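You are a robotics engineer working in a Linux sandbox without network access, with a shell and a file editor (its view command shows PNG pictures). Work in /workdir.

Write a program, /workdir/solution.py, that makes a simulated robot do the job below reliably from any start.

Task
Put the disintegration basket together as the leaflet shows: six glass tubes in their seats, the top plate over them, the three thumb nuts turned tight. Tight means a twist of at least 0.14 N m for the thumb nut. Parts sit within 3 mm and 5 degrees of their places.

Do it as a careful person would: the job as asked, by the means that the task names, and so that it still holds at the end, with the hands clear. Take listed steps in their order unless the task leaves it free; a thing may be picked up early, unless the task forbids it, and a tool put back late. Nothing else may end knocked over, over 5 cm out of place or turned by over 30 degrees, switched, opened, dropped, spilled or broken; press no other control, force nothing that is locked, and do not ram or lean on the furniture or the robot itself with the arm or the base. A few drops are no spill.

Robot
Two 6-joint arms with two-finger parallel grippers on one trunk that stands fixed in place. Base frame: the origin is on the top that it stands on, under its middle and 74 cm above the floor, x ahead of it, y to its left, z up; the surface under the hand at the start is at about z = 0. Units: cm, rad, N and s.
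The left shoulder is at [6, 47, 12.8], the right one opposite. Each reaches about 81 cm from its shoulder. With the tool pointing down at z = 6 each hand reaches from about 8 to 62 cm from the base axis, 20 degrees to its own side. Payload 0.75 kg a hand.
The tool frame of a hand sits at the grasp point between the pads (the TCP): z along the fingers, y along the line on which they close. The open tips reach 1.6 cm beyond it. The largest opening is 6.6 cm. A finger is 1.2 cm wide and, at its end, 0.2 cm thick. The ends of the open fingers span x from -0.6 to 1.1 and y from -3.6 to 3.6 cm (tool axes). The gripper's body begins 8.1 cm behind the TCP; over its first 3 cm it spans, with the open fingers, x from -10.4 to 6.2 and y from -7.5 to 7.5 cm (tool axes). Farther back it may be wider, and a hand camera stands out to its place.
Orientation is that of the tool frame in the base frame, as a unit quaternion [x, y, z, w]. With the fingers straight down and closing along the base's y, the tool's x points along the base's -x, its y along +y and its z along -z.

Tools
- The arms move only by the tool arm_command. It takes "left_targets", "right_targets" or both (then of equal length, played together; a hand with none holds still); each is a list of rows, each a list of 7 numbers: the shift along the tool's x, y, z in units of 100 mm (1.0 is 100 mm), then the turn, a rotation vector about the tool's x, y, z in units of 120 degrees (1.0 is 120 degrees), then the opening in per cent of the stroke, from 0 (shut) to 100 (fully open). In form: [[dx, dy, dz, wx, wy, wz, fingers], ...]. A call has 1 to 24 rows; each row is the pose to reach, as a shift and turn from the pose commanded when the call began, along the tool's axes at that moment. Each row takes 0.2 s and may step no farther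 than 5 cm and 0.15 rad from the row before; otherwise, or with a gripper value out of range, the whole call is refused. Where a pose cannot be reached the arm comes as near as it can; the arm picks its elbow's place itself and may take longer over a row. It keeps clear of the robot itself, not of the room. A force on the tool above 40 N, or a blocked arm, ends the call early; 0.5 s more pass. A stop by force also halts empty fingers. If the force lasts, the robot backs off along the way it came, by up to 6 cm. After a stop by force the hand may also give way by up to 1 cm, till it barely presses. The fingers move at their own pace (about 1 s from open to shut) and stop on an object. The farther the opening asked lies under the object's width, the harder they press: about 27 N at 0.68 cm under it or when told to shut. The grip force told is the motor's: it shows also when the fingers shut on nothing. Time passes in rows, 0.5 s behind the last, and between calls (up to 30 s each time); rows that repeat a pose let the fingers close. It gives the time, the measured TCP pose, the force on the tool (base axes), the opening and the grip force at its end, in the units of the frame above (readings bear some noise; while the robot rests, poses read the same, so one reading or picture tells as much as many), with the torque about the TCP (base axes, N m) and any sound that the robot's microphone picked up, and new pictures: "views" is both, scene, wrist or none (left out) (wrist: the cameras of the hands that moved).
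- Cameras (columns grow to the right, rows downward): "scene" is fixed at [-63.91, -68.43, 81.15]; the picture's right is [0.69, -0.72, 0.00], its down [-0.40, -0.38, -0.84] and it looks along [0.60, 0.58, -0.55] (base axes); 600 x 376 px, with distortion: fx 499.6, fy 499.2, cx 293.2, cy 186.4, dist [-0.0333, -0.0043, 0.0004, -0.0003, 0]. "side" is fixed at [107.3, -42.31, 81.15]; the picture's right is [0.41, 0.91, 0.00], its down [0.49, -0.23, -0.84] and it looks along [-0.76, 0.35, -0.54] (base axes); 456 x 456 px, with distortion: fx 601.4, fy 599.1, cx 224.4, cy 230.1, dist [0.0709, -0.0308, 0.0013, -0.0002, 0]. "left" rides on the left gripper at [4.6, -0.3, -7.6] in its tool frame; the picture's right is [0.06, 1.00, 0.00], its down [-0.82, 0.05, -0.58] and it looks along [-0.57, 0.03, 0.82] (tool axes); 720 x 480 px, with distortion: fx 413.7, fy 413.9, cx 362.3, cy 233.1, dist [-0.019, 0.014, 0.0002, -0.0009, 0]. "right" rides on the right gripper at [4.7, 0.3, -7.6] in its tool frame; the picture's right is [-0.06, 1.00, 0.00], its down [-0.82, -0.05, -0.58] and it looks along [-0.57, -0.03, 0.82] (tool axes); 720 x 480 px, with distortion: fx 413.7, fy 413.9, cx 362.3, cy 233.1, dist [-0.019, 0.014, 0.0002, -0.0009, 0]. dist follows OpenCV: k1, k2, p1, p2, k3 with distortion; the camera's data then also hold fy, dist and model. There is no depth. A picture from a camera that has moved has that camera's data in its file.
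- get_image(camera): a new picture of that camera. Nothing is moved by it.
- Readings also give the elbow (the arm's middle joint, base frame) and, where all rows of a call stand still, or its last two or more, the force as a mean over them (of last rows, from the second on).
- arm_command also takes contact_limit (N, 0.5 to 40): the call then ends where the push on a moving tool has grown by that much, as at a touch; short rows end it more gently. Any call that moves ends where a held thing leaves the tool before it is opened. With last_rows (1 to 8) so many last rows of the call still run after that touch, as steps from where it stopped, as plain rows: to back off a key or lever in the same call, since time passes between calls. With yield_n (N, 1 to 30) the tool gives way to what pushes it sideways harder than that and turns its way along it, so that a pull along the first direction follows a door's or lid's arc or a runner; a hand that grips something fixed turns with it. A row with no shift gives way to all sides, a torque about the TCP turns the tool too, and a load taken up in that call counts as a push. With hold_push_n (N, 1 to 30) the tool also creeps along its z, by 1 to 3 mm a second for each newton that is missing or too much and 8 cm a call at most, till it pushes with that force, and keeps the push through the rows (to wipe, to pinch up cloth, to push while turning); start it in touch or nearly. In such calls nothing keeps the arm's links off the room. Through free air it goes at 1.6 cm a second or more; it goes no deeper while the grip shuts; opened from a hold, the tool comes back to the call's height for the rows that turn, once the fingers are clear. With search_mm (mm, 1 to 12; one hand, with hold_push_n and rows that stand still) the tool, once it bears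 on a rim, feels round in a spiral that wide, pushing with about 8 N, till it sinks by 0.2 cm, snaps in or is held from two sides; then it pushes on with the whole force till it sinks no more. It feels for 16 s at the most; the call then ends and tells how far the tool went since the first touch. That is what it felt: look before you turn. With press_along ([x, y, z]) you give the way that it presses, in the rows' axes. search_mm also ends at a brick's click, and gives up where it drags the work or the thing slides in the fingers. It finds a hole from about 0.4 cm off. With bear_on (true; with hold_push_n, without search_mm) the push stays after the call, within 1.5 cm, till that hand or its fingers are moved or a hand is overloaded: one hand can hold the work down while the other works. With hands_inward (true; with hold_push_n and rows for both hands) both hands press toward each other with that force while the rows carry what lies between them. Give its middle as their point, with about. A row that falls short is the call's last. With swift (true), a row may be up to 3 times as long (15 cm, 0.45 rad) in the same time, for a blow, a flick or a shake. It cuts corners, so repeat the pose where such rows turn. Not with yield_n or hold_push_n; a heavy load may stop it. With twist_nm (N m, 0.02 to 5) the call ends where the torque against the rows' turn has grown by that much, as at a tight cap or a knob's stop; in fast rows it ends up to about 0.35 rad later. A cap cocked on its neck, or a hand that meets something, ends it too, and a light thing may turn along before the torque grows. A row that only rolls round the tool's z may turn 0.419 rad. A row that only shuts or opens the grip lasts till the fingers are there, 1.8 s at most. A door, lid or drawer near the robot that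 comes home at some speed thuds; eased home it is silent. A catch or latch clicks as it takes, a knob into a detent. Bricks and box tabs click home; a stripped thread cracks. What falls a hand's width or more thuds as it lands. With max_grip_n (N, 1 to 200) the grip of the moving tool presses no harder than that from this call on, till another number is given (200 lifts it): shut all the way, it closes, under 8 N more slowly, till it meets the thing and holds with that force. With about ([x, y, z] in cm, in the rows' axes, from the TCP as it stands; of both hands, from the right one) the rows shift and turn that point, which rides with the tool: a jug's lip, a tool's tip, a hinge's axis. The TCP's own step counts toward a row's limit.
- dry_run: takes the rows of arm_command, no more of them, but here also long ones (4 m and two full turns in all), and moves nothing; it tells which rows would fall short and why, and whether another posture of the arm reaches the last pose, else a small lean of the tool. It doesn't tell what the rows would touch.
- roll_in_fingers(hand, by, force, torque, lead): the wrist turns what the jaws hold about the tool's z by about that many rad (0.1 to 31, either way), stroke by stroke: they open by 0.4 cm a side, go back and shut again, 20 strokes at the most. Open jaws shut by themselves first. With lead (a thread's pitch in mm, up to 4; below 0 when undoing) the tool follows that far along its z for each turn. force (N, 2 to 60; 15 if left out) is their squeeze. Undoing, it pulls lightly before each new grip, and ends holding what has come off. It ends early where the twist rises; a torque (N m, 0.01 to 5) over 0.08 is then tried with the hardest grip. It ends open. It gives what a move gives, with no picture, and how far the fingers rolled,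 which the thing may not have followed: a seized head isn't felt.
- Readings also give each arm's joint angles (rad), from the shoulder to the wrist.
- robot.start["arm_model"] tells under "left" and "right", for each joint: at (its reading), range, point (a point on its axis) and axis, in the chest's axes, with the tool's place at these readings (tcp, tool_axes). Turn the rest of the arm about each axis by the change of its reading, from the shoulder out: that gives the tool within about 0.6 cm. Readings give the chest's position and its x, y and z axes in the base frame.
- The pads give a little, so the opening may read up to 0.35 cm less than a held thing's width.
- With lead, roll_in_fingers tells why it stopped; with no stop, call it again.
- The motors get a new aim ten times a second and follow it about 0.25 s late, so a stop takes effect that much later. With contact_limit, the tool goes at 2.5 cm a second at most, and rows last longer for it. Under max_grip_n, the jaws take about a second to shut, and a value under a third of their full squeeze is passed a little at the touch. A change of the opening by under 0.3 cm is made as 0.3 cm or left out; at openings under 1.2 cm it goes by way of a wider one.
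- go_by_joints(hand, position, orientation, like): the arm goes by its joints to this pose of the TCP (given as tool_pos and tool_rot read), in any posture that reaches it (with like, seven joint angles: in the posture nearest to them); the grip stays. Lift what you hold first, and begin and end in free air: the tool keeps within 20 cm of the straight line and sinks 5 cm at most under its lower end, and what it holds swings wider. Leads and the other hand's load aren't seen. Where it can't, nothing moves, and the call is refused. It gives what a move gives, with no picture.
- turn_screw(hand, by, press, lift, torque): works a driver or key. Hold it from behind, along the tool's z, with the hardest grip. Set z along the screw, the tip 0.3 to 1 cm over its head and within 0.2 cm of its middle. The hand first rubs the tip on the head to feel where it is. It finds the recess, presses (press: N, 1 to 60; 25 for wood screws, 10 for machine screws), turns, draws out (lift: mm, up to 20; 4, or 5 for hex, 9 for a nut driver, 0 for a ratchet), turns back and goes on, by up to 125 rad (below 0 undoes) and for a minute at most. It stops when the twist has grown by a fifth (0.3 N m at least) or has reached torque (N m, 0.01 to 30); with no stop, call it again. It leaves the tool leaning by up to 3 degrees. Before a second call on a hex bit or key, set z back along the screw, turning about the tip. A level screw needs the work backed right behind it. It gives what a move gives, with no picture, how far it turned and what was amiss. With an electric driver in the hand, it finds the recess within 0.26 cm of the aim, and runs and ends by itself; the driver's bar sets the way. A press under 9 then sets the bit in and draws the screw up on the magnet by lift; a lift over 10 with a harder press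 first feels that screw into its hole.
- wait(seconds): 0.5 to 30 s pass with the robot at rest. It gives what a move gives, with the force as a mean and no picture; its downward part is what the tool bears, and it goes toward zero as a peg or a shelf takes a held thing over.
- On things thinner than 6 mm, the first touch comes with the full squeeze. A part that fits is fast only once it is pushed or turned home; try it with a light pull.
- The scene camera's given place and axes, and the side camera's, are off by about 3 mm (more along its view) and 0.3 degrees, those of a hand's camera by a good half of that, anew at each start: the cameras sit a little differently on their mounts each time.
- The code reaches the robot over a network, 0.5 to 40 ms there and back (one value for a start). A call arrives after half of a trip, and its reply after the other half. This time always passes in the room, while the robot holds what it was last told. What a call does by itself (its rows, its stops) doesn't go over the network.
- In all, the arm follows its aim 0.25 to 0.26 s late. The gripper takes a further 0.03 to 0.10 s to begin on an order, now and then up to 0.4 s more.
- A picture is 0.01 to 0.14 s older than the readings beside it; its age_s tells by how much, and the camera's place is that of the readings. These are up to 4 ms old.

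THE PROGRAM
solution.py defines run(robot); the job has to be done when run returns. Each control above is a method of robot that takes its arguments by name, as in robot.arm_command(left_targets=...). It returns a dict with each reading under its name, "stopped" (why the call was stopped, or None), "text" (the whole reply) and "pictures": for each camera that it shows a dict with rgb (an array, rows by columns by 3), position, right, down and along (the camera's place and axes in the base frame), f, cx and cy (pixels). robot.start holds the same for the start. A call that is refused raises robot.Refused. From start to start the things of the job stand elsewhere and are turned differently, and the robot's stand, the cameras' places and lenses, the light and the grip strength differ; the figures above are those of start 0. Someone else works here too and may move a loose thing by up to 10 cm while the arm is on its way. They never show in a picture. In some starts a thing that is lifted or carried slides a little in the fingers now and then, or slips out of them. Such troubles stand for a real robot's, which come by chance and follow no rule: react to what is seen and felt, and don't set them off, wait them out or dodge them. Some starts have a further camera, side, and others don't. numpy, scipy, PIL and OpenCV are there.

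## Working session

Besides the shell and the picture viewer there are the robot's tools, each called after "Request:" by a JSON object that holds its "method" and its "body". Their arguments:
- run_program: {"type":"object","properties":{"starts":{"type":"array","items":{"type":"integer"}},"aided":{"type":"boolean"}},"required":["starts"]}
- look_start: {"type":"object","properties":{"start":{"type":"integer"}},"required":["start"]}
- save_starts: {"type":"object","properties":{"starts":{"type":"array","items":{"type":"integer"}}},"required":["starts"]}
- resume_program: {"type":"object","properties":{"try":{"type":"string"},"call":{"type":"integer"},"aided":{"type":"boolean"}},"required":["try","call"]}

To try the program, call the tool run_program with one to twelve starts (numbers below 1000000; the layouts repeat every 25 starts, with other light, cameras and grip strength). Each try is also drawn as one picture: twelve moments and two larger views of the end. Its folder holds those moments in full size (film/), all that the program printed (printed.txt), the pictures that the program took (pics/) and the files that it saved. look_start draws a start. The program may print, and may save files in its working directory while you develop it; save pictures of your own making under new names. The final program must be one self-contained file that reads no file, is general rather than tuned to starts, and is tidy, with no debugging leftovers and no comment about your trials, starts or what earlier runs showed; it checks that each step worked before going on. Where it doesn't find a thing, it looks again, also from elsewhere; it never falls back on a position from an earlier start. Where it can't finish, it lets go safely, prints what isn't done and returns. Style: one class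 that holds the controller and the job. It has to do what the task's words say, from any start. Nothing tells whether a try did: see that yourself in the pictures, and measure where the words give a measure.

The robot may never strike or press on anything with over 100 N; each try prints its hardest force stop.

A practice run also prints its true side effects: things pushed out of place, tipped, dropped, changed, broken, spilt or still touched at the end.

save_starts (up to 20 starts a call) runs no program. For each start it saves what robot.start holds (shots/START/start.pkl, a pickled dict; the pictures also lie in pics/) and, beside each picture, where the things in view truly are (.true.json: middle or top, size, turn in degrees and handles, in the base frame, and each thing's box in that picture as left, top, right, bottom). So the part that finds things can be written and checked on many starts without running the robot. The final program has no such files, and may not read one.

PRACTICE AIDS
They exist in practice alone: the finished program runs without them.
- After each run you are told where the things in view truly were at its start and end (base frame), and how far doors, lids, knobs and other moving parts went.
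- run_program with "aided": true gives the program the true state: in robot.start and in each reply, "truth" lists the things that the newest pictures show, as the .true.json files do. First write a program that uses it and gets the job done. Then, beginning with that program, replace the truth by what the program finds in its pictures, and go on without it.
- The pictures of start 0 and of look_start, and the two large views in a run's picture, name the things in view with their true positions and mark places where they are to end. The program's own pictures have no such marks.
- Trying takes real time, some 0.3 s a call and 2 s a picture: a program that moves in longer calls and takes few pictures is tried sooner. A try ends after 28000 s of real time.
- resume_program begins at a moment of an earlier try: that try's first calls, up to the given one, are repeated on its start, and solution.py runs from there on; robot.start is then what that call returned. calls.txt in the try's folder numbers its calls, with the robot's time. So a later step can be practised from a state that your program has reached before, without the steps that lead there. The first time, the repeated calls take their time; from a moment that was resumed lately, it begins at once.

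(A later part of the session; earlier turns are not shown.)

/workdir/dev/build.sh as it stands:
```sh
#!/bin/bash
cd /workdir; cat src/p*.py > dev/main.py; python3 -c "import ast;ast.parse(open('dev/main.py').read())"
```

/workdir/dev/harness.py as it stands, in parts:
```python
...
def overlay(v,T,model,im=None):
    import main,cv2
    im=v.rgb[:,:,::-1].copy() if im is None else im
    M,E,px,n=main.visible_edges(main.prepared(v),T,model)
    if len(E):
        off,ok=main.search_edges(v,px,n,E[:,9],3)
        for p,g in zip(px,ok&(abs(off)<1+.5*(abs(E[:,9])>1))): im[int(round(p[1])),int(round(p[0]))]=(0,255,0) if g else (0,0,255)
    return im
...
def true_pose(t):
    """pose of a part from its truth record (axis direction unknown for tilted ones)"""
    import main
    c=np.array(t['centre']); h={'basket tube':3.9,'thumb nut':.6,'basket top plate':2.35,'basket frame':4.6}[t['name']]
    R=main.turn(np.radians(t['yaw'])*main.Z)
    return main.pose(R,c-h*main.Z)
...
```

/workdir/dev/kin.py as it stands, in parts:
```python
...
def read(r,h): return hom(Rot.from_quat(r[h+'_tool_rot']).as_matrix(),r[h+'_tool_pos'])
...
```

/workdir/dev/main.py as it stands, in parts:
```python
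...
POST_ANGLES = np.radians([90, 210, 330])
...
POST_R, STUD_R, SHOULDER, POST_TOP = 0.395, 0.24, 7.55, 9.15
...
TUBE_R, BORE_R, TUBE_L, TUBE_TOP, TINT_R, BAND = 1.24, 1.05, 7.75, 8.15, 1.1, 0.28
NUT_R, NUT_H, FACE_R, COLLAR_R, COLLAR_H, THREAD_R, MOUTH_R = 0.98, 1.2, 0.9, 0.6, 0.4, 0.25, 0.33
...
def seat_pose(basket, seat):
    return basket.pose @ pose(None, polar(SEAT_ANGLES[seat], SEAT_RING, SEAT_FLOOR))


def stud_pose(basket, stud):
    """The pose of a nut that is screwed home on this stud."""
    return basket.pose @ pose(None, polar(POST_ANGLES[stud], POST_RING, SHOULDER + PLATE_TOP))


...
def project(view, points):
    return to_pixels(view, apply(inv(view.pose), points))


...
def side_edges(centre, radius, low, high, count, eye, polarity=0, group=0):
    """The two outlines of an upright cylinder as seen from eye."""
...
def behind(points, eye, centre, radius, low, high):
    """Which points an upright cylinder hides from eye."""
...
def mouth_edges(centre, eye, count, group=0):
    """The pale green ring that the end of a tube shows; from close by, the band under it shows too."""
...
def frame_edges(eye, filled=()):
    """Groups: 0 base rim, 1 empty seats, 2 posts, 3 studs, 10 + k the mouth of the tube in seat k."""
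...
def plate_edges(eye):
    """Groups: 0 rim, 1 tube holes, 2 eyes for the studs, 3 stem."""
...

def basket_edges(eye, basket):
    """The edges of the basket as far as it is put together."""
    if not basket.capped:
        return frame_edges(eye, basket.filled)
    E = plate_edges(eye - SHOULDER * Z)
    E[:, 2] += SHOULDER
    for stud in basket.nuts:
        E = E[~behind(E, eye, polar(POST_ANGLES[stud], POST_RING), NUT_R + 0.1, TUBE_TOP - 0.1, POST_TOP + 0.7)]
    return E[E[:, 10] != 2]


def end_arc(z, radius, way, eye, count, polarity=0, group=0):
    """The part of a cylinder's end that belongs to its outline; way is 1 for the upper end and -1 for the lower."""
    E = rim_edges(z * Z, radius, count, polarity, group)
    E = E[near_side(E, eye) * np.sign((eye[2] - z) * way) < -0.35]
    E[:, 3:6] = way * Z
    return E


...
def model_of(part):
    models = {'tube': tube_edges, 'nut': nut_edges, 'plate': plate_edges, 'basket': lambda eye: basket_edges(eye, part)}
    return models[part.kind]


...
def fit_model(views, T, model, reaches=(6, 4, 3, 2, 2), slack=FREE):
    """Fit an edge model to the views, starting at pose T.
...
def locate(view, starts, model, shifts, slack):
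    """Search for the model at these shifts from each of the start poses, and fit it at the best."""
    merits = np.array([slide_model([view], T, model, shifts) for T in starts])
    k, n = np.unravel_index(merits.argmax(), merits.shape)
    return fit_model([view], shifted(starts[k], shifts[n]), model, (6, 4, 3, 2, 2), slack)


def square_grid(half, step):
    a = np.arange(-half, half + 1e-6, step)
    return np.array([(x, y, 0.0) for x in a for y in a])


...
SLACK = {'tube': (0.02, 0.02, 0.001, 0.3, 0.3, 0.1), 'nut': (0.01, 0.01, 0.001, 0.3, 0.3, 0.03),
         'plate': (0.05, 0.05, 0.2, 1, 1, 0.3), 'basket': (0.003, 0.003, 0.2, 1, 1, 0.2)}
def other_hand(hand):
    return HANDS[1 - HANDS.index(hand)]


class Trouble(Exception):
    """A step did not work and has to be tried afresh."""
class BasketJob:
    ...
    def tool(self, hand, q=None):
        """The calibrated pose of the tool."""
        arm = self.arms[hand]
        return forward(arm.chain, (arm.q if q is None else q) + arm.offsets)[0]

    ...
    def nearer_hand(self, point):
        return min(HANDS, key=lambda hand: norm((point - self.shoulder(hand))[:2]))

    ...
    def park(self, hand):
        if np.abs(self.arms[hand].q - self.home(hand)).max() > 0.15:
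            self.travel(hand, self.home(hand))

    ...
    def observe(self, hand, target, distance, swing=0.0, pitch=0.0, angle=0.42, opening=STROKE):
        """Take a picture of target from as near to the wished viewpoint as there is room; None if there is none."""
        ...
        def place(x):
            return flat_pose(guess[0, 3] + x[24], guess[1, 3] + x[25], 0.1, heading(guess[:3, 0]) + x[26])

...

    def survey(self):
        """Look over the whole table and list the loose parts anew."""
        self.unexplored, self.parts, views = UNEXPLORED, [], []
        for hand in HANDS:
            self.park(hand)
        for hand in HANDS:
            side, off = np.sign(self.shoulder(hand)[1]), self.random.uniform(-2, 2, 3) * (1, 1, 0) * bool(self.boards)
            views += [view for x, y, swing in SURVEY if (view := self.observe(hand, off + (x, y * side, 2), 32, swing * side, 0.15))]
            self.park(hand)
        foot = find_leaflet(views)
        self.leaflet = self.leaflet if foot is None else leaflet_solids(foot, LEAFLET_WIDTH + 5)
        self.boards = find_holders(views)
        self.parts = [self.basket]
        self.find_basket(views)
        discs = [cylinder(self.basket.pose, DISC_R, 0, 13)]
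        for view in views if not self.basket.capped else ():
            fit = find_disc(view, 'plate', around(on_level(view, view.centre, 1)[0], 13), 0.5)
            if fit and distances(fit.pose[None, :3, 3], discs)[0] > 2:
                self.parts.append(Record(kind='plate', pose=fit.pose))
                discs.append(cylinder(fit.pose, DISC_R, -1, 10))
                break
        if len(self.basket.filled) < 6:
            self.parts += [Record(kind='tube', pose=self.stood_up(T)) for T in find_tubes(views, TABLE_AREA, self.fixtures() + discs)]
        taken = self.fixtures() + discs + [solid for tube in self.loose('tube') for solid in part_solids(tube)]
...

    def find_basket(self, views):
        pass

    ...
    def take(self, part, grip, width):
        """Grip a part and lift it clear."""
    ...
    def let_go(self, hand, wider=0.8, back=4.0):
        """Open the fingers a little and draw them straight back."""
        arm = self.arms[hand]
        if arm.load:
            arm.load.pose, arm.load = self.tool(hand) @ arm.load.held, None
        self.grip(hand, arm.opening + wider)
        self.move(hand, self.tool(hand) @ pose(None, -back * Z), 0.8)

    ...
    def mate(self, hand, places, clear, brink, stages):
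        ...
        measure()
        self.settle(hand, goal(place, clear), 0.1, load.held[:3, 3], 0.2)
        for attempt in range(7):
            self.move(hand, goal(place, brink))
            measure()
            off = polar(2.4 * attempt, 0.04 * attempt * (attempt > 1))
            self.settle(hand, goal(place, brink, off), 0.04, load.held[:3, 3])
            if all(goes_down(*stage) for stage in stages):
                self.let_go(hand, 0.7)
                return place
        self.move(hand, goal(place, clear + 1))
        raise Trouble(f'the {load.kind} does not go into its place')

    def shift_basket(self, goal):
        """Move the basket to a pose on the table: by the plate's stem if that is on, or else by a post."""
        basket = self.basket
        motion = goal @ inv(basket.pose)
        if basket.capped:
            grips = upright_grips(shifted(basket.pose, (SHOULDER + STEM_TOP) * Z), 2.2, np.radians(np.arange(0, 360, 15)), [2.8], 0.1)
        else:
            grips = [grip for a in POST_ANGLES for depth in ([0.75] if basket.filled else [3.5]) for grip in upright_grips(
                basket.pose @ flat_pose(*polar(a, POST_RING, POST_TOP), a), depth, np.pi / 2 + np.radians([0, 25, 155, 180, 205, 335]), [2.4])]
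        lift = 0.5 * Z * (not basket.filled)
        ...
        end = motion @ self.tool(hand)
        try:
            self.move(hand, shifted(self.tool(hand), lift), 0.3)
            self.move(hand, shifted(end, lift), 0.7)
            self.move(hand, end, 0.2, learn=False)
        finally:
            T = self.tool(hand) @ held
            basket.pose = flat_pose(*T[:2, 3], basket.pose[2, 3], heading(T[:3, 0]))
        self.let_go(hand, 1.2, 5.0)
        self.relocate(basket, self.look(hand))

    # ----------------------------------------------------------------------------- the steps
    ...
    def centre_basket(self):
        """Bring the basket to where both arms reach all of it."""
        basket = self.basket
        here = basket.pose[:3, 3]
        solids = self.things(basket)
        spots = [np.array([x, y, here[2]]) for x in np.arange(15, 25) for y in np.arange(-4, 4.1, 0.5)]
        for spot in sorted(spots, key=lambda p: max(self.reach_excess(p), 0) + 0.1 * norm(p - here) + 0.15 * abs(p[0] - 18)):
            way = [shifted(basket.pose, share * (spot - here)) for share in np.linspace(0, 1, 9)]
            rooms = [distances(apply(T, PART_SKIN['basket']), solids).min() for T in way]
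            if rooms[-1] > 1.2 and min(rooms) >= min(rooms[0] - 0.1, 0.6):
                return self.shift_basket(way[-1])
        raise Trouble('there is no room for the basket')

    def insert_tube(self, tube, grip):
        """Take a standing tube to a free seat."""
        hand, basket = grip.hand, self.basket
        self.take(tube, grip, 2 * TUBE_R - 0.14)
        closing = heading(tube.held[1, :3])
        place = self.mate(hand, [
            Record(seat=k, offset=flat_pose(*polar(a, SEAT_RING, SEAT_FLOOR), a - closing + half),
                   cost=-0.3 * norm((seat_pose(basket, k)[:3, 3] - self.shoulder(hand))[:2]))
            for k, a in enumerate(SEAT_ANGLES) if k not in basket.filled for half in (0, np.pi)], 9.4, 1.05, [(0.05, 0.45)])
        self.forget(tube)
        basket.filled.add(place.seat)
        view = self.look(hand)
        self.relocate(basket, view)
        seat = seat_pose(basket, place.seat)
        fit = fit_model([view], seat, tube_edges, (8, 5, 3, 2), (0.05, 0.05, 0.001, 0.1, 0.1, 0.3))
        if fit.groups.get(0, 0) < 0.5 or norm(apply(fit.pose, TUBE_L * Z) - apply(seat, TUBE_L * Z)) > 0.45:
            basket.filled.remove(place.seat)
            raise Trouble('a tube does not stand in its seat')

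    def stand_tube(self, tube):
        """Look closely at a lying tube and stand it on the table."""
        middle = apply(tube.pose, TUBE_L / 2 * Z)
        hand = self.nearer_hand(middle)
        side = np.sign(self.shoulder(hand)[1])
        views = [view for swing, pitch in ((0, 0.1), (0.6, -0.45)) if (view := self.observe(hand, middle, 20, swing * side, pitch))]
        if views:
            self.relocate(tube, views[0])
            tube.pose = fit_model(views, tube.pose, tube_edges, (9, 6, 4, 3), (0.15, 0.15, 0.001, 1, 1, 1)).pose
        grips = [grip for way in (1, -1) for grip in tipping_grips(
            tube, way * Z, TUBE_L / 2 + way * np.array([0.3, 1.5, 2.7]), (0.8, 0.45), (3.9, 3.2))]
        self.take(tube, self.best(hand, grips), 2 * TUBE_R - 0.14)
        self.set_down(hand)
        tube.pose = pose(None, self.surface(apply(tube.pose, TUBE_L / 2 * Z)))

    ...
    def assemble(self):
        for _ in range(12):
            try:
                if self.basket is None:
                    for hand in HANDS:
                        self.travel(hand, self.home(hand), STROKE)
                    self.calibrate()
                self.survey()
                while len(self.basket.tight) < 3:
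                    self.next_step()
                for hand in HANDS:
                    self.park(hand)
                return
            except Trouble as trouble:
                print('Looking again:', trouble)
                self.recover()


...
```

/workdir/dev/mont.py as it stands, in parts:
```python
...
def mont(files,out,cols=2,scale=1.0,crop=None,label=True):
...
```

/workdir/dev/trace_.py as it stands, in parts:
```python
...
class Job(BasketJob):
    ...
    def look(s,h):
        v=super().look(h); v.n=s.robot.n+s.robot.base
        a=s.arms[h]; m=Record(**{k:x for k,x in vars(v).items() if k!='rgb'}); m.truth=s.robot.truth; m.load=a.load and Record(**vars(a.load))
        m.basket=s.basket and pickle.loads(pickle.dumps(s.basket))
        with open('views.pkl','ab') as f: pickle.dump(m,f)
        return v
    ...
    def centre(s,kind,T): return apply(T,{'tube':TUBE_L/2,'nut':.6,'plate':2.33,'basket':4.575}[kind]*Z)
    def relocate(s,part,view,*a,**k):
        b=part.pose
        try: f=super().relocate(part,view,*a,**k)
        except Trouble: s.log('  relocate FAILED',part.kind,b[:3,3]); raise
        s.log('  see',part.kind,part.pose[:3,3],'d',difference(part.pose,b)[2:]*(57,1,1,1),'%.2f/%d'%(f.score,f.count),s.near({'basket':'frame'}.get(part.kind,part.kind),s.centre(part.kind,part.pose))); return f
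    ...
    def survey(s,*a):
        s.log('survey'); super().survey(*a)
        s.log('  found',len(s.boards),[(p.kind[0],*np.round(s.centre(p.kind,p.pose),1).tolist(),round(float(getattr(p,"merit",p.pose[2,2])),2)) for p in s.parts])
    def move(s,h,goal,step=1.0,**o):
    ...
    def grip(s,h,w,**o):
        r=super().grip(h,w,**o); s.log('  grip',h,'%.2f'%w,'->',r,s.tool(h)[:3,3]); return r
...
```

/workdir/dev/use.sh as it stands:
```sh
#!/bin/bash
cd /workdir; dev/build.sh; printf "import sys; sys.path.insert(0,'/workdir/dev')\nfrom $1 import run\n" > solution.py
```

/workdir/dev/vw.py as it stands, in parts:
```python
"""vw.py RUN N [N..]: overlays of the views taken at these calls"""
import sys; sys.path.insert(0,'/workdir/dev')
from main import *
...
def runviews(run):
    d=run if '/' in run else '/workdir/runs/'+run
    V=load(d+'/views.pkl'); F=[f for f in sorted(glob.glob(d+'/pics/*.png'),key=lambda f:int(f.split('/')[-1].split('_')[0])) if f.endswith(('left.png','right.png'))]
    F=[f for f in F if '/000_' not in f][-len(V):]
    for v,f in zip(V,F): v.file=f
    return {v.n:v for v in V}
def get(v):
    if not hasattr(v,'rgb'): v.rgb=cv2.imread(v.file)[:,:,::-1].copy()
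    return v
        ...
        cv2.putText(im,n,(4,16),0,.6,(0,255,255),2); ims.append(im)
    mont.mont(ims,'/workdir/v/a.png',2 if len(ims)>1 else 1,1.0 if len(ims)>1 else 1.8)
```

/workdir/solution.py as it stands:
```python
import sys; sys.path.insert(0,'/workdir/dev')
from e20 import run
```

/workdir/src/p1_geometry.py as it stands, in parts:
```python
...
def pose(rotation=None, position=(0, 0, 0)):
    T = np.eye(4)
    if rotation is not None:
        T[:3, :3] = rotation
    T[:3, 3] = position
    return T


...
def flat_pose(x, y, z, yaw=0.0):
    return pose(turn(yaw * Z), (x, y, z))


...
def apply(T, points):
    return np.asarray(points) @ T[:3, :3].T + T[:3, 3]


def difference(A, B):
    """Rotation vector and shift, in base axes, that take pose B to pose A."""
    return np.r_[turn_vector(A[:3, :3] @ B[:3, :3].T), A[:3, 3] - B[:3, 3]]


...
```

```bash
cd /workdir && cat > /tmp/ed.py <<'E'
def sub(f,a,b,n=1):
    f=f if '/' in f else __import__('glob').glob('/workdir/src/'+f+'_*.py')[0]
    s=open(f).read(); assert s.count(a)>=1,(f,a); assert n==0 or s.count(a)==1,('many',f,a); open(f,'w').write(s.replace(a,b))
def between(f,a,b,new):
    """replace from the start of a up to (not including) b"""
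    f=f if '/' in f else __import__('glob').glob('/workdir/src/'+f+'_*.py')[0]
    s=open(f).read(); assert s.count(a)==1,(f,a,s.count(a)); i=s.index(a); k=s.index(b,i+len(a)) if b else len(s); open(f,'w').write(s[:i]+new+s[k:])
E
cp /tmp/ed.py dev/ed.py; python3 - <<'E'
import sys; sys.path.insert(0,'/workdir/dev')
from ed import *
between('p3','def basket_edges','def end_arc','''def basket_edges(eye, basket):
    """The edges of the basket as far as it is put together."""
    if not basket.capped:
        return frame_edges(eye, basket.filled)
    E = plate_edges(eye - SHOULDER * Z)
    E[:, 2] += SHOULDER
    E = E[E[:, 10] != 2]
    for stud, post in enumerate(polar(a, POST_RING) for a in POST_ANGLES):
        radius, top = (NUT_R + 0.1, POST_TOP + 0.7) if stud in basket.nuts else (STUD_R + 0.1, POST_TOP)
        E = E[~behind(E, eye, post, radius, TUBE_TOP - 0.1, top)]
        if stud not in basket.nuts:
            E = np.vstack([E, side_edges(post, STUD_R, TUBE_TOP + 0.3, POST_TOP - 0.15, 5, eye, 0, 2)])
    return E


''')
between('p6','    def find_basket','    def relocate','''    def find_basket(self):
        """Find the basket afresh, and see which of its seats and studs are taken."""
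        basket, views = self.basket, []
        centre = basket.pose[:3, 3] + 4 * Z
        hand = self.nearer_hand(centre)
        for swing in (0, 0.9, -0.9):
            view = self.observe(hand, centre, 30, swing, 0.1)
            for reach, step, yaws in ((1.2, 0.1, (0, -5, 5)), (11, 0.2, range(-60, 61, 5))) if view and not views else ():
                fit = locate(view, [basket.pose @ flat_pose(0, 0, 0, yaw) for yaw in np.radians(yaws)], model_of(basket),
                             square_grid(reach, step), SLACK['basket'])
                if fit.score > 0.6:
                    basket.pose, views = fit.pose, [view]
                    break
        if not views:
            raise Trouble('the basket was not found')
        views = [view for swing in (0.5, -0.8) if (view := self.observe(hand, basket.pose[:3, 3] + 6 * Z, 22, swing, 0.2))] or views
        self.relocate(basket, views[-1])
        if basket.capped:
            basket.nuts = {stud for stud in range(3) if max(nut_on_stud(view, basket, stud).score for view in views) > 0.6}
            basket.tight &= basket.nuts
        else:
            basket.filled = {seat for seat in range(6) if np.mean([tube_in_seat(view, basket, seat) for view in views]) > 0.55}
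        self.park(hand)

''')
sub('p6','''        self.parts = [self.basket]
        self.find_basket(views)
''','''        self.parts = [self.basket]
        if afresh:
            self.find_basket()
''')
sub('p6',"def survey(self):","def survey(self, afresh):")
open('/workdir/src/p4_finding.py','a').write('''

def tube_in_seat(view, basket, seat):
    """How clearly the view shows the mouth of a tube that stands in this seat, from 0 to 1."""
    fit = fit_model([view], seat_pose(basket, seat), lambda eye: mouth_edges(TUBE_L * Z, eye, 40), (6, 4, 3, 2),
                    (0.02, 0.02, 0.001, 0.05, 0.05, 0.05))
    off = apply(fit.pose, TUBE_L * Z) - apply(seat_pose(basket, seat), TUBE_L * Z)
    return fit.score * (norm(off) < 0.45)


def nut_on_stud(view, basket, stud):
    """The fit of a nut on this stud, at any height of its thread."""
    return locate(view, [stud_pose(basket, stud)], nut_edges, np.outer(np.arange(0, 0.7, 0.05), Z), (0.02, 0.02, 0.001, 0.03, 0.03, 0.2))
''')
sub('p8','''                return self.shift_basket(way[-1])
''','''                return self.park(self.shift_basket(way[-1]))
''')
sub('p7','''        self.relocate(basket, self.look(hand))
''' if False else '''        self.let_go(hand, 1.2, 5.0)
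        self.relocate(basket, self.look(hand))''','''        self.let_go(hand, 1.2, 5.0)
        self.relocate(basket, self.look(hand))
        return hand''')
sub('p7','''by the plate's stem if that is on, or else by a post."""''','''by the plate's stem if that is on, or else by a post; gives the hand."""''')
sub('p8','''        hand, basket = grip.hand, self.basket
        self.take(tube''','''        hand, basket = grip.hand, self.basket
        self.park(other_hand(hand))
        self.take(tube''')
sub('p8','''        hand = self.nearer_hand(middle)
''','''        hand = self.nearer_hand(middle)
        self.park(other_hand(hand))
''')
between('p8','        seat = seat_pose(basket, place.seat)','            basket.filled.remove','''        if tube_in_seat(view, basket, place.seat) < 0.5:
''')
sub('p8',"for _ in range(12):","for attempt in range(12):")
sub('p8',"self.survey()","self.survey(attempt > 0)")
sub('dev/trace_.py',"p.pose[2,2])),2)) for p","p.pose[2,2])),2).item() if 0 else round(float(getattr(p,'merit',p.pose[2,2])),2)) for p") if 0 else None
E
sed -i 's/,round(float(getattr(p,"merit",p.pose\[2,2\])),2))/,float(round(getattr(p,"merit",p.pose[2,2]),2)))/' dev/trace_.py
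dev/use.sh e20; cat > /tmp/a2.py <<'E'
import sys; sys.path.insert(0,'/workdir/dev')
from vw import *
import time
for run in ('019_start3','019_start18'):
  V=runviews(run)
  for n,v in V.items():
    if v.basket and v.basket.filled and not v.load and norm(v.tool[:2,3]-v.basket.pose[:2,3])<9:
        get(v); b=v.basket; f=locate(v,[b.pose],model_of(b),square_grid(1,.08),SLACK['basket']); b.pose=f.pose
        print(n,sorted(b.filled),'%.2f'%f.score,np.array([tube_in_seat(v,b,k) for k in range(6)]))
t=time.time(); f=locate(v,[b.pose@flat_pose(3,5,0,y) for y in np.radians(range(-60,61,5))],model_of(b),square_grid(11,.2),SLACK['basket']); print(time.time()-t,f.score)
E
python3 /tmp/a2.py
```

```text
171 [4] 0.86 [0.43 0.13 0.   0.14 0.94 0.29]
227 [2, 4] 0.79 [0.24 0.31 0.42 0.05 0.   0.  ]
275 [0, 2, 4] 0.70 [0.42 0.23 0.83 0.15 0.   0.2 ]
144 [3] 0.93 [0.15 0.   0.15 0.86 0.21 0.45]
167 [1, 3] 0.90 [0.34 0.9  0.09 0.   0.06 0.28]
193 [1, 3, 5] 0.90 [0.21 0.91 0.16 0.   0.06 0.86]
249 [1, 2, 3, 5] 0.81 [0.31 0.97 0.9  0.98 0.   0.97]
299 [1, 2, 3, 4, 5] 0.81 [0.36 0.92 0.   0.94 0.84 1.  ]
320 [1, 2, 3, 4, 5] 0.93 [0.25 0.9  0.97 1.   0.76 0.96]Traceback (most recent call last):
  File "/tmp/a2.py", line 10, in <module>
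    t=time.time(); f=locate(v,[b.pose@flat_pose(3,5,0,y) for y in np.radians(range(-60,61,5))],model_of(b),square_grid(11,.2),SLACK['basket']); print(time.time()-t,f.score)
                     ~~~~~~^^^^^^^^^^^^^^^^^^^^^^^^^^^^^^^^^^^^^^^^^^^^^^^^^^^^^^^^^^^^^^^^^^^^^^^^^^^^^^^^^^^^^^^^^^^^^^^^^^^^^^^^^^^^^^^^^^^
  File "/workdir/dev/main.py", line 655, in locate
    merits = np.array([slide_model([view], T, model, shifts) for T in starts])
                       ~~~~~~~~~~~^^^^^^^^^^^^^^^^^^^^^^^^^^
  File "/workdir/dev/main.py", line 641, in slide_model
    M, E, _, normals = visible_edges(prepared(view), T, model)
                                     ~~~~~~~~^^^^^^
  File "/workdir/dev/main.py", line 396, in prepared
    view.layers, view.free, view.slopes = layers(view), finger_mask(view), {}
                                          ~~~~~~^^^^^^
  File "/workdir/dev/main.py", line 338, in layers
    r, g, b = cv2.split(blur(view.rgb.astype(np.float32), 0.7))
                             ^^^^^^^^
AttributeError: 'types.SimpleNamespace' object has no attribute 'rgb'
```

```bash
cd /workdir && cat > /tmp/a2.py <<'E'
import sys; sys.path.insert(0,'/workdir/dev')
from vw import *
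import time
ims=[]
for run,ns in (('019_start3',(227,275)),('019_start18',(299,320))):
  V=runviews(run)
  for n in ns:
    v=get(V[n]); b=v.basket; f=locate(v,[b.pose],model_of(b),square_grid(1,.08),SLACK['basket']); b.pose=f.pose
    im=overlay(v,b.pose,model_of(b))
    for k in range(6):
        p=project(v,apply(seat_pose(b,k),TUBE_L*Z)); cv2.putText(im,str(k),tuple(int(x) for x in p),0,.6,(0,255,255),2)
    ims.append(im); print(n,[(t['centre'],t['tilt']) for t in v.truth if t['name']=='basket tube' and norm(t['centre'][:2]-b.pose[:2,3])<6])
mont.mont(ims,'/workdir/v/a.png',2,1.0)
t=time.time(); f=locate(v,[b.pose@flat_pose(3,5,0,y) for y in np.radians(range(-60,61,5))],model_of(b),square_grid(11,.2),SLACK['basket']); print(time.time()-t,f.score,difference(f.pose,b.pose))
E
python3 /tmp/a2.py
```

```text
227 [([15.0, -0.4, 4.3], 0), ([19.4, -2.8, 4.3], 0)]
275 [([18.6, 2.6, 5.2], 23), ([15.0, -0.4, 4.3], 0), ([19.4, -2.8, 4.3], 0)]
299 [([18.9, -2.8, 4.3], 0), ([21.7, -3.5, 4.3], 0), ([22.9, 1.4, 4.3], 0), ([23.7, -1.4, 4.3], 180), ([18.1, -0.1, 4.3], 0)]
320 [([18.9, -2.8, 4.3], 0), ([21.7, -3.5, 4.3], 0), ([22.9, 1.4, 4.3], 0), ([23.7, -1.4, 4.3], 180), ([18.1, -0.1, 4.3], 0)]
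7.297082901000977 0.9335180055401662 [-0.    0.   -0.   -0.    0.    0.01]
```

View /workdir/v/a.png

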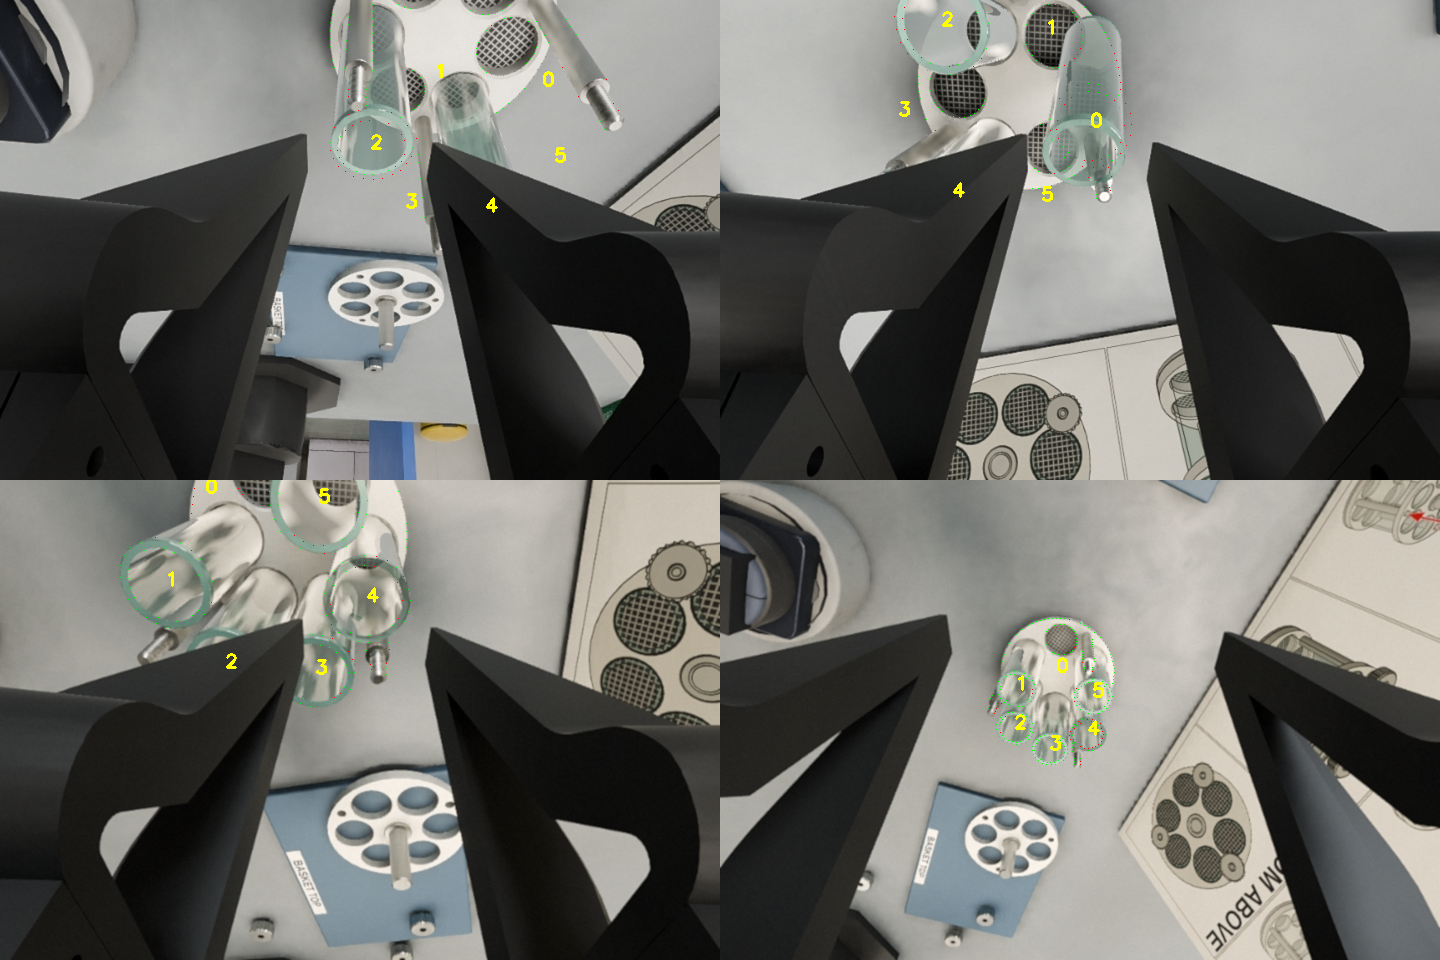

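```bash
cd /workdir && python3 - <<'E'
import sys; sys.path.insert(0,'/workdir/dev')
from ed import *
between('p4','def tube_in_seat','def nut_on_stud','''def tube_in_seat(view, basket, seat):
    """How clearly the view shows the mouth of a tube that stands in this seat, from 0 to 1."""
    top = seat_pose(basket, seat) @ pose(None, TUBE_L * Z)
    fit = locate(view, [top], lambda eye: mouth_edges(0 * Z, eye, 40), square_grid(0.2, 0.05), (0.01, 0.01, 0.001, 0.2, 0.2, 0.2))
    return fit.score * (fit.count > 30 and norm(difference(fit.pose, top)[3:]) < 0.45)


''')
sub('p7','''                self.let_go(hand, 0.7)
''','''                self.let_go(hand, 0.7, 5.5)
''')
E
dev/use.sh e20; cat > /tmp/a2.py <<'E'
import sys; sys.path.insert(0,'/workdir/dev')
from vw import *
for run in ('019_start3','019_start18'):
  V=runviews(run)
  for n,v in V.items():
    if v.basket and v.basket.filled and not v.load and norm(v.tool[:2,3]-v.basket.pose[:2,3])<9:
        get(v); b=v.basket; f=locate(v,[b.pose],model_of(b),square_grid(1,.08),SLACK['basket']); b.pose=f.pose
        print(n,sorted(b.filled),'%.2f'%f.score,np.array([tube_in_seat(v,b,k) for k in range(6)]))
E
python3 /tmp/a2.py
```

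```text
171 [4] 0.86 [0.34 0.12 0.   0.14 0.95 0.29]
227 [2, 4] 0.79 [0.33 0.26 0.94 0.07 0.   0.02]
275 [0, 2, 4] 0.70 [0.53 0.36 0.92 0.19 0.   0.2 ]
144 [3] 0.93 [0.17 0.   0.19 0.88 0.21 0.4 ]
167 [1, 3] 0.90 [0.32 0.91 0.   0.   0.12 0.31]
193 [1, 3, 5] 0.90 [0.31 0.89 0.1  0.   0.14 0.96]
249 [1, 2, 3, 5] 0.81 [0.39 0.98 0.9  0.98 0.   0.95]
299 [1, 2, 3, 4, 5] 0.81 [0.32 0.92 0.   0.96 0.82 1.  ]
320 [1, 2, 3, 4, 5] 0.93 [0.29 0.9  0.97 1.   0.78 0.96]
```

Request:
{"method": "run_program", "body": {"starts": [3,13,18,19], "aided": true}}

```text
start 3: the program ran to its end; ended at 450 s after 349 calls; force stops 0; side effects: none; picture: runs/020_start3/film.png
truly, at the start (base frame, cm): basket frame middle [19.6, -3.2, 4.6], turned 69.0 degrees; basket tube middle [9.2, 33.1, 3.9], turned -176.0 degrees; basket tube middle [13.9, 28.8, 4.7], turned -149.0 degrees; basket tube middle [13.5, 15.1, 3.9], turned 3.0 degrees; basket tube middle [21.7, 14.9, 3.9], turned 108.0 degrees; basket tube middle [18.2, 21.9, 4.7], turned -73.0 degrees; basket tube middle [12.3, 20.0, 4.7], turned 2.0 degrees; basket top plate middle [18.6, -21.1, 3.2], turned -83.0 degrees; thumb nut middle [9.0, -28.6, 1.4], turned 36.0 degrees; thumb nut middle [9.6, -17.4, 1.4], turned -44.0 degrees; thumb nut middle [19.3, -34.7, 1.4], turned -52.0 degrees; basket leaflet middle [43.8, 1.7, 13.3], turned -104.0 degrees; basket tube holder middle [18.0, 27.2, 1.0], turned -91.0 degrees; top plate holder middle [15.3, -26.0, 0.4], turned -91.0 degrees
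truly, at the end (base frame, cm): basket frame middle [18.0, -1.6, 4.6], turned 69.0 degrees; basket tube middle [16.2, 0.6, 4.3], turned 125.0 degrees; basket tube middle [20.9, -1.1, 4.3], turned -171.0 degrees; basket tube middle [19.0, 1.1, 4.3], turned 56.0 degrees; basket tube middle [15.2, -2.0, 4.3], turned 116.0 degrees; basket tube middle [19.8, -3.8, 4.3], turned -155.0 degrees; basket tube middle [17.0, -4.3, 4.3], turned 41.0 degrees; basket top plate middle [18.0, -1.6, 9.9], turned -51.0 degrees; thumb nut middle [9.0, -28.6, 1.4], turned 36.0 degrees; thumb nut middle [9.6, -17.4, 1.4], turned -44.0 degrees; thumb nut middle [18.7, -5.5, 9.3], turned -6.0 degrees; top plate holder middle [15.3, -26.0, 0.4], turned -91.0 degrees; basket leaflet middle [43.8, 1.7, 13.3], turned -104.0 degrees; basket tube holder middle [18.0, 27.2, 1.0], turned -91.0 degrees
Looking again: the tube is not seen in the fingers
END (6, True, {1}, set()) troubles 1 calls 349 sim 450 real 493 cpu 35

start 13: the program ran to its end; ended at 452 s after 379 calls; force stops 0; side effects: none; picture: runs/020_start13/film.png
truly, at the start (base frame, cm): basket frame middle [19.7, -2.7, 4.6], turned -165.0 degrees; basket tube middle [3.2, 31.0, 3.9], turned -141.0 degrees; basket tube middle [10.7, 12.5, 3.9], turned 58.0 degrees; basket tube middle [18.6, 17.8, 4.7], turned 126.0 degrees; basket tube middle [18.6, 29.3, 4.7], turned -90.0 degrees; basket tube middle [20.6, 34.4, 3.9], turned -120.0 degrees; basket tube middle [21.3, 13.3, 3.9], turned -164.0 degrees; basket top plate middle [10.9, -18.8, 3.2], turned 177.0 degrees; thumb nut middle [8.2, -33.8, 1.4], turned -69.0 degrees; thumb nut middle [17.8, -35.2, 1.4], turned 57.0 degrees; thumb nut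 middle [14.4, -26.8, 1.4], turned -134.0 degrees; basket leaflet middle [41.6, -3.2, 13.3], turned -96.0 degrees; basket tube holder middle [15.0, 23.5, 1.0], turned -90.0 degrees; top plate holder middle [14.0, -26.4, 0.4], turned -89.0 degrees
truly, at the end (base frame, cm): basket frame middle [17.7, -1.3, 4.6], turned -163.0 degrees; basket tube middle [18.4, 1.5, 4.3], turned -51.0 degrees; basket tube middle [15.6, 0.7, 4.3], turned 1.0 degrees; basket tube middle [19.8, -3.2, 4.3], turned 86.0 degrees; basket tube middle [17.1, -4.1, 4.3], turned -41.0 degrees; basket tube middle [15.0, -2.1, 4.3], turned -147.0 degrees; basket tube middle [20.5, -0.5, 4.3], turned 167.0 degrees; basket top plate middle [17.7, -1.3, 9.9], turned -163.0 degrees; thumb nut middle [8.2, -33.8, 1.4], turned -69.0 degrees; thumb nut middle [17.8, -35.2, 1.4], turned 57.0 degrees; thumb nut middle [8.4, -16.1, 1.0], turned -37.0 degrees; basket leaflet middle [41.6, -3.2, 13.3], turned -96.0 degrees; top plate holder middle [14.0, -26.4, 0.4], turned -89.0 degrees; basket tube holder middle [15.0, 23.6, 1.0], turned -90.0 degrees
END (6, True, {1}, set()) troubles 0 calls 379 sim 452 real 524 cpu 25

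start 18: the program ran to its end; ended at 531 s after 446 calls; force stops 0; side effects: db tube4 is still touched; picture: runs/020_start18/film.png
truly, at the start (base frame, cm): basket frame middle [20.6, -0.5, 4.6], turned -14.0 degrees; basket tube middle [13.4, 34.4, 3.9], turned 34.0 degrees; basket tube middle [20.2, 24.0, 4.7], turned -152.0 degrees; basket tube middle [16.6, 15.2, 4.7], turned -173.0 degrees; basket tube middle [29.9, 21.3, 1.2], turned -90.0 degrees; basket tube middle [8.2, 24.9, 1.3], turned -86.0 degrees; basket tube middle [23.8, 13.0, 3.9], turned -53.0 degrees; basket top plate middle [23.0, -19.0, 3.2], turned 58.0 degrees; thumb nut middle [10.1, -31.0, 0.6], turned -5.0 degrees; thumb nut middle [21.6, -36.5, 0.6], turned 63.0 degrees; thumb nut middle [23.8, -30.4, 1.4], turned -140.0 degrees; basket leaflet middle [43.0, 6.1, 13.3], turned -92.0 degrees; basket tube holder middle [20.0, 23.5, 1.0], turned -90.0 degrees; top plate holder middle [21.2, -24.7, 0.4], turned -88.0 degrees
truly, at the end (base frame, cm): basket frame middle [20.7, -0.7, 4.6], turned -14.0 degrees; basket tube middle [21.5, -3.4, 4.3], turned 110.0 degrees; basket tube middle [17.9, 0.1, 4.3], turned 150.0 degrees; basket tube middle [23.5, -1.4, 4.3], turned 152.0 degrees; basket tube middle [29.9, 21.3, 1.2], turned -90.0 degrees; basket tube middle [6.1, 25.5, 6.9], turned -142.0 degrees; basket tube middle [22.7, 1.4, 4.3], turned -85.0 degrees; basket top plate middle [23.0, -19.0, 3.2], turned 58.0 degrees; thumb nut middle [10.1, -31.0, 0.6], turned -5.0 degrees; thumb nut middle [21.6, -36.5, 0.6], turned 63.0 degrees; thumb nut middle [23.8, -30.4, 1.4], turned -140.0 degrees; basket tube holder middle [20.0, 23.5, 1.0], turned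 -90.0 degrees; top plate holder middle [21.2, -24.7, 0.4], turned -88.0 degrees; basket leaflet middle [43.0, 6.1, 13.3], turned -92.0 degrees
Looking again: the tube does not go into its place
END (4, False, set(), set()) troubles 2 calls 446 sim 531 real 607 cpu 35

start 19: the program ran to its end; ended at 430 s after 363 calls; force stops 0; side effects: none; picture: runs/020_start19/film.png
truly, at the start (base frame, cm): basket frame middle [16.2, 5.6, 4.6], turned 61.0 degrees; basket tube middle [8.3, 31.3, 3.9], turned -25.0 degrees; basket tube middle [26.3, 17.9, 3.9], turned 87.0 degrees; basket tube middle [15.1, 20.7, 4.7], turned -57.0 degrees; basket tube middle [25.3, 35.7, 4.7], turned -87.0 degrees; basket tube middle [21.6, 27.6, 4.7], turned 81.0 degrees; basket tube middle [14.3, 26.2, 4.7], turned -23.0 degrees; basket top plate middle [24.1, -13.5, 3.2], turned -46.0 degrees; thumb nut middle [14.2, -31.0, 1.4], turned 23.0 degrees; thumb nut middle [24.8, -27.3, 1.4], turned 107.0 degrees; thumb nut middle [24.2, -31.5, 1.4], turned -74.0 degrees; basket leaflet middle [44.2, -2.1, 13.3], turned -84.0 degrees; top plate holder middle [19.6, -21.8, 0.4], turned -92.0 degrees; basket tube holder middle [20.0, 28.5, 1.0], turned -90.0 degrees
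truly, at the end (base frame, cm): basket frame middle [17.7, 1.2, 4.6], turned 60.0 degrees; basket tube middle [16.3, 3.7, 4.3], turned -101.0 degrees; basket tube middle [14.8, 1.2, 4.3], turned 84.0 degrees; basket tube middle [19.2, 3.7, 4.3], turned -13.0 degrees; basket tube middle [20.6, 1.2, 4.3], turned -163.0 degrees; basket tube middle [19.1, -1.3, 4.3], turned -22.0 degrees; basket tube middle [16.3, -1.3, 4.3], turned 7.0 degrees; basket top plate middle [17.7, 1.2, 9.9], turned -60.0 degrees; thumb nut middle [14.2, -31.0, 1.4], turned 23.0 degrees; thumb nut middle [17.7, -2.7, 9.3], turned 154.0 degrees; thumb nut middle [24.2, -31.5, 1.4], turned -74.0 degrees; top plate holder middle [19.6, -21.8, 0.4], turned -92.0 degrees; basket leaflet middle [44.2, -2.1, 13.3], turned -84.0 degrees; basket tube holder middle [20.0, 28.5, 1.0], turned -90.0 degrees
END (6, True, {1}, set()) troubles 0 calls 363 sim 430 real 478 cpu 24
```

```bash
cd /workdir && cat > dev/tr.sh <<'E'
#!/bin/bash
# tr.sh RUN PATTERN BEFORE AFTER
sed 's/np.float64//g' /workdir/runs/$1/trace.txt | cut -c1-${W:-140} | grep -E -B${3:-0} -A${4:-0} "$2"
E
chmod +x dev/tr.sh; for s in 3 13 18 19; do echo "start $s presses:" $(grep -o "press lag \[[^]]*\]" runs/020_start$s/trace.txt | awk '{print $NF}' | tr -d ']' | tr '\n' ' '); done; dev/tr.sh 020_start13 "take plate" 0 40; dev/tr.sh 020_start3 TROUBLE 5 6
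```

```text
start 3 presses: 0.07 0.21 -0.03 0.02 -0.04 0.07 0.14 0.11 0.03 0.13 0.15
start 13 presses: 0.15 0.05 0.07 0.73 0.71 0.72 0.11 0.74 0.73 -0.04 0.74 0.22 -0.05 0.08 0.49 0.39
start 18 presses: 0.57 0.56 0.62 0.57 0.46 0.53 0.56 0.54 0.26 0.59 0.66 0.75 0.74 0.75 0.75 0.73 0.02 0.73 0.76 0.71 0.73 0.77 0.74 0.32 0.11
start 19 presses: 0.05 0.57 0.57 0.56 0.57 0.52 0.06 0.12 0.11 0.07 0.11 0.02 0.04
[303 370s]  take plate z [ 0.01  0.01 -1.  ] o 3.2 c -2.1
[305 374s]   see plate [ 11.16 -18.74   0.78] d [ 0.01  0.2  -0.01  0.09] 0.99/211 err [ 0.27  0.06 -0.09] t0
[315 383s]   grip right 0.00 -> 1.06 [ 11.25 -18.48   4.81]
[317 385s]   held plate [ 0.35 -0.01  4.01] [ 0.01 -0.   -1.  ] 0.93 err [ 0.35  0.02 -0.08] t0
[317 385s]  mate
[319 388s]   held plate [ 0.34 -0.01  4.02] [ 0.01 -0.01 -1.  ] 0.70 err [ 0.33  0.12 -0.  ] t0
[319 388s]   see basket [18.01 -1.25 -0.02] d [-0.2   0.12  0.15  0.12] 0.87/78 err [ 0.29  0.13 -0.05] t0
[324 393s]   held plate [ 0.34 -0.01  4.01] [ 0.01 -0.01 -1.  ] 0.72 err [ 0.34  0.17 -0.05] t1
[324 393s]   see basket [18.04 -1.25 -0.04] d [-0.22  0.02  0.   -0.01] 0.86/74 err [ 0.32  0.13 -0.06] t0
[332 401s]   press lag [-0.05 -0.   -0.05] F [1.5 2.5 3.9]
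[333 403s]   press lag [-0.03 -0.02  0.08] F [0.1 1.4 4.7]
[335 405s]   grip right 1.76 -> 1.79 [17.9  -0.92 11.58]
[337 407s]   see basket [18.03 -1.14 -0.  ] d [ 0.27 -0.01  0.11  0.03] 0.90/198 err [ 0.32  0.24 -0.03] t0
[337 407s] STEP 9 [0, 1, 2, 3, 4, 5] True set() set() cpu 24
[339 411s]  take nut z [-0.  0. -1.] o 3.4 c -1.2
[341 412s]   see nut [ 14.64 -26.9    0.88] d [ 0.   -0.02 -0.03 -0.01] 0.96/52 err [ 0.24 -0.1   0.08] t0
[354 424s]   grip right 0.00 -> 1.86 [ 14.76 -26.87   2.64]
[356 427s]   held nut [ 0.11 -0.02  1.87] [ 0.02 -0.01 -1.  ] 0.75 err [ 0.25 -0.11 -0.02] t0
[356 427s]  mate
[358 430s]   held nut [0.11 0.   1.87] [ 0.01 -0.   -1.  ] 0.57 err [0.33 0.15 0.01] t1
[358 430s]   see basket [17.94 -1.12 -0.07] d [-0.59 -0.09  0.02 -0.06] 0.78/72 err [ 0.23  0.26 -0.09] t0
[363 434s]   held nut [0.11 0.   1.87] [ 0.01 -0.   -1.  ] 0.55 err [ 0.31  0.12 -0.03] t1
[363 434s]   see basket [17.96 -1.15 -0.07] d [ 0.28  0.03 -0.03 -0.01] 0.69/61 err [ 0.26  0.23 -0.1 ] t0
[369 441s]   press lag [-0.14  0.34  0.49] F [ 2.   7.6 13.3]
[371 442s]   held nut [ 0.08 -0.01  1.87] [ 0.01 -0.   -1.  ] 0.45 err [ 0.32  0.27 -0.16] t13
[371 442s]   see basket [17.94 -1.13 -0.07] d [-0.06 -0.02  0.02  0.  ] 0.70/57 err [ 0.24  0.15 -0.1 ] t0
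[376 448s]   press lag [-0.1   0.1   0.39] F [-1.   0.  11.7]
[378 450s]   grip right 2.52 -> 2.51 [18.95 -4.73 10.66]
[379 452s] STEP 10 [0, 1, 2, 3, 4, 5] True {1} set() cpu 25
[209 267s]   see basket [18.08 -1.47 -0.14] d [ 0.05  0.05 -0.02  0.01] 0.90/210 err [ 0.08  0.15 -0.17] t0
[209 267s] STEP 7 [0, 2, 3, 4, 5] False set() set() cpu 22
[209 267s]  take tube z [-0. -0. -1.] o 3.9 c -0.2
[211 272s]   see tube [ 9.67 33.39  0.06] d [-0.   -0.07 -0.01  0.06] 0.96/112 err [0.48 0.3  0.03] t0
[217 277s]   grip left 0.00 -> 2.35 [ 9.73 33.04  7.97]
[219 280s] TROUBLE the tube is not seen in the fingers ['next_tube:1721', 'insert_tube:1676', 'take:1535', 'see_load:1481']
[219 280s]  recover
[220 281s]  set_down
[222 284s]   held tube [0.13 0.12 7.97] [ 0.03 -0.03 -1.  ] 0.49 err [ 0.39  0.33 -0.  ] t1
[224 287s]   press lag [ 0.09 -0.08  0.14] F [-0.2  1.3 10.9]
[226 289s]   grip left 3.35 -> 3.33 [ 6.13 25.06  7.98]
[228 294s] survey
```

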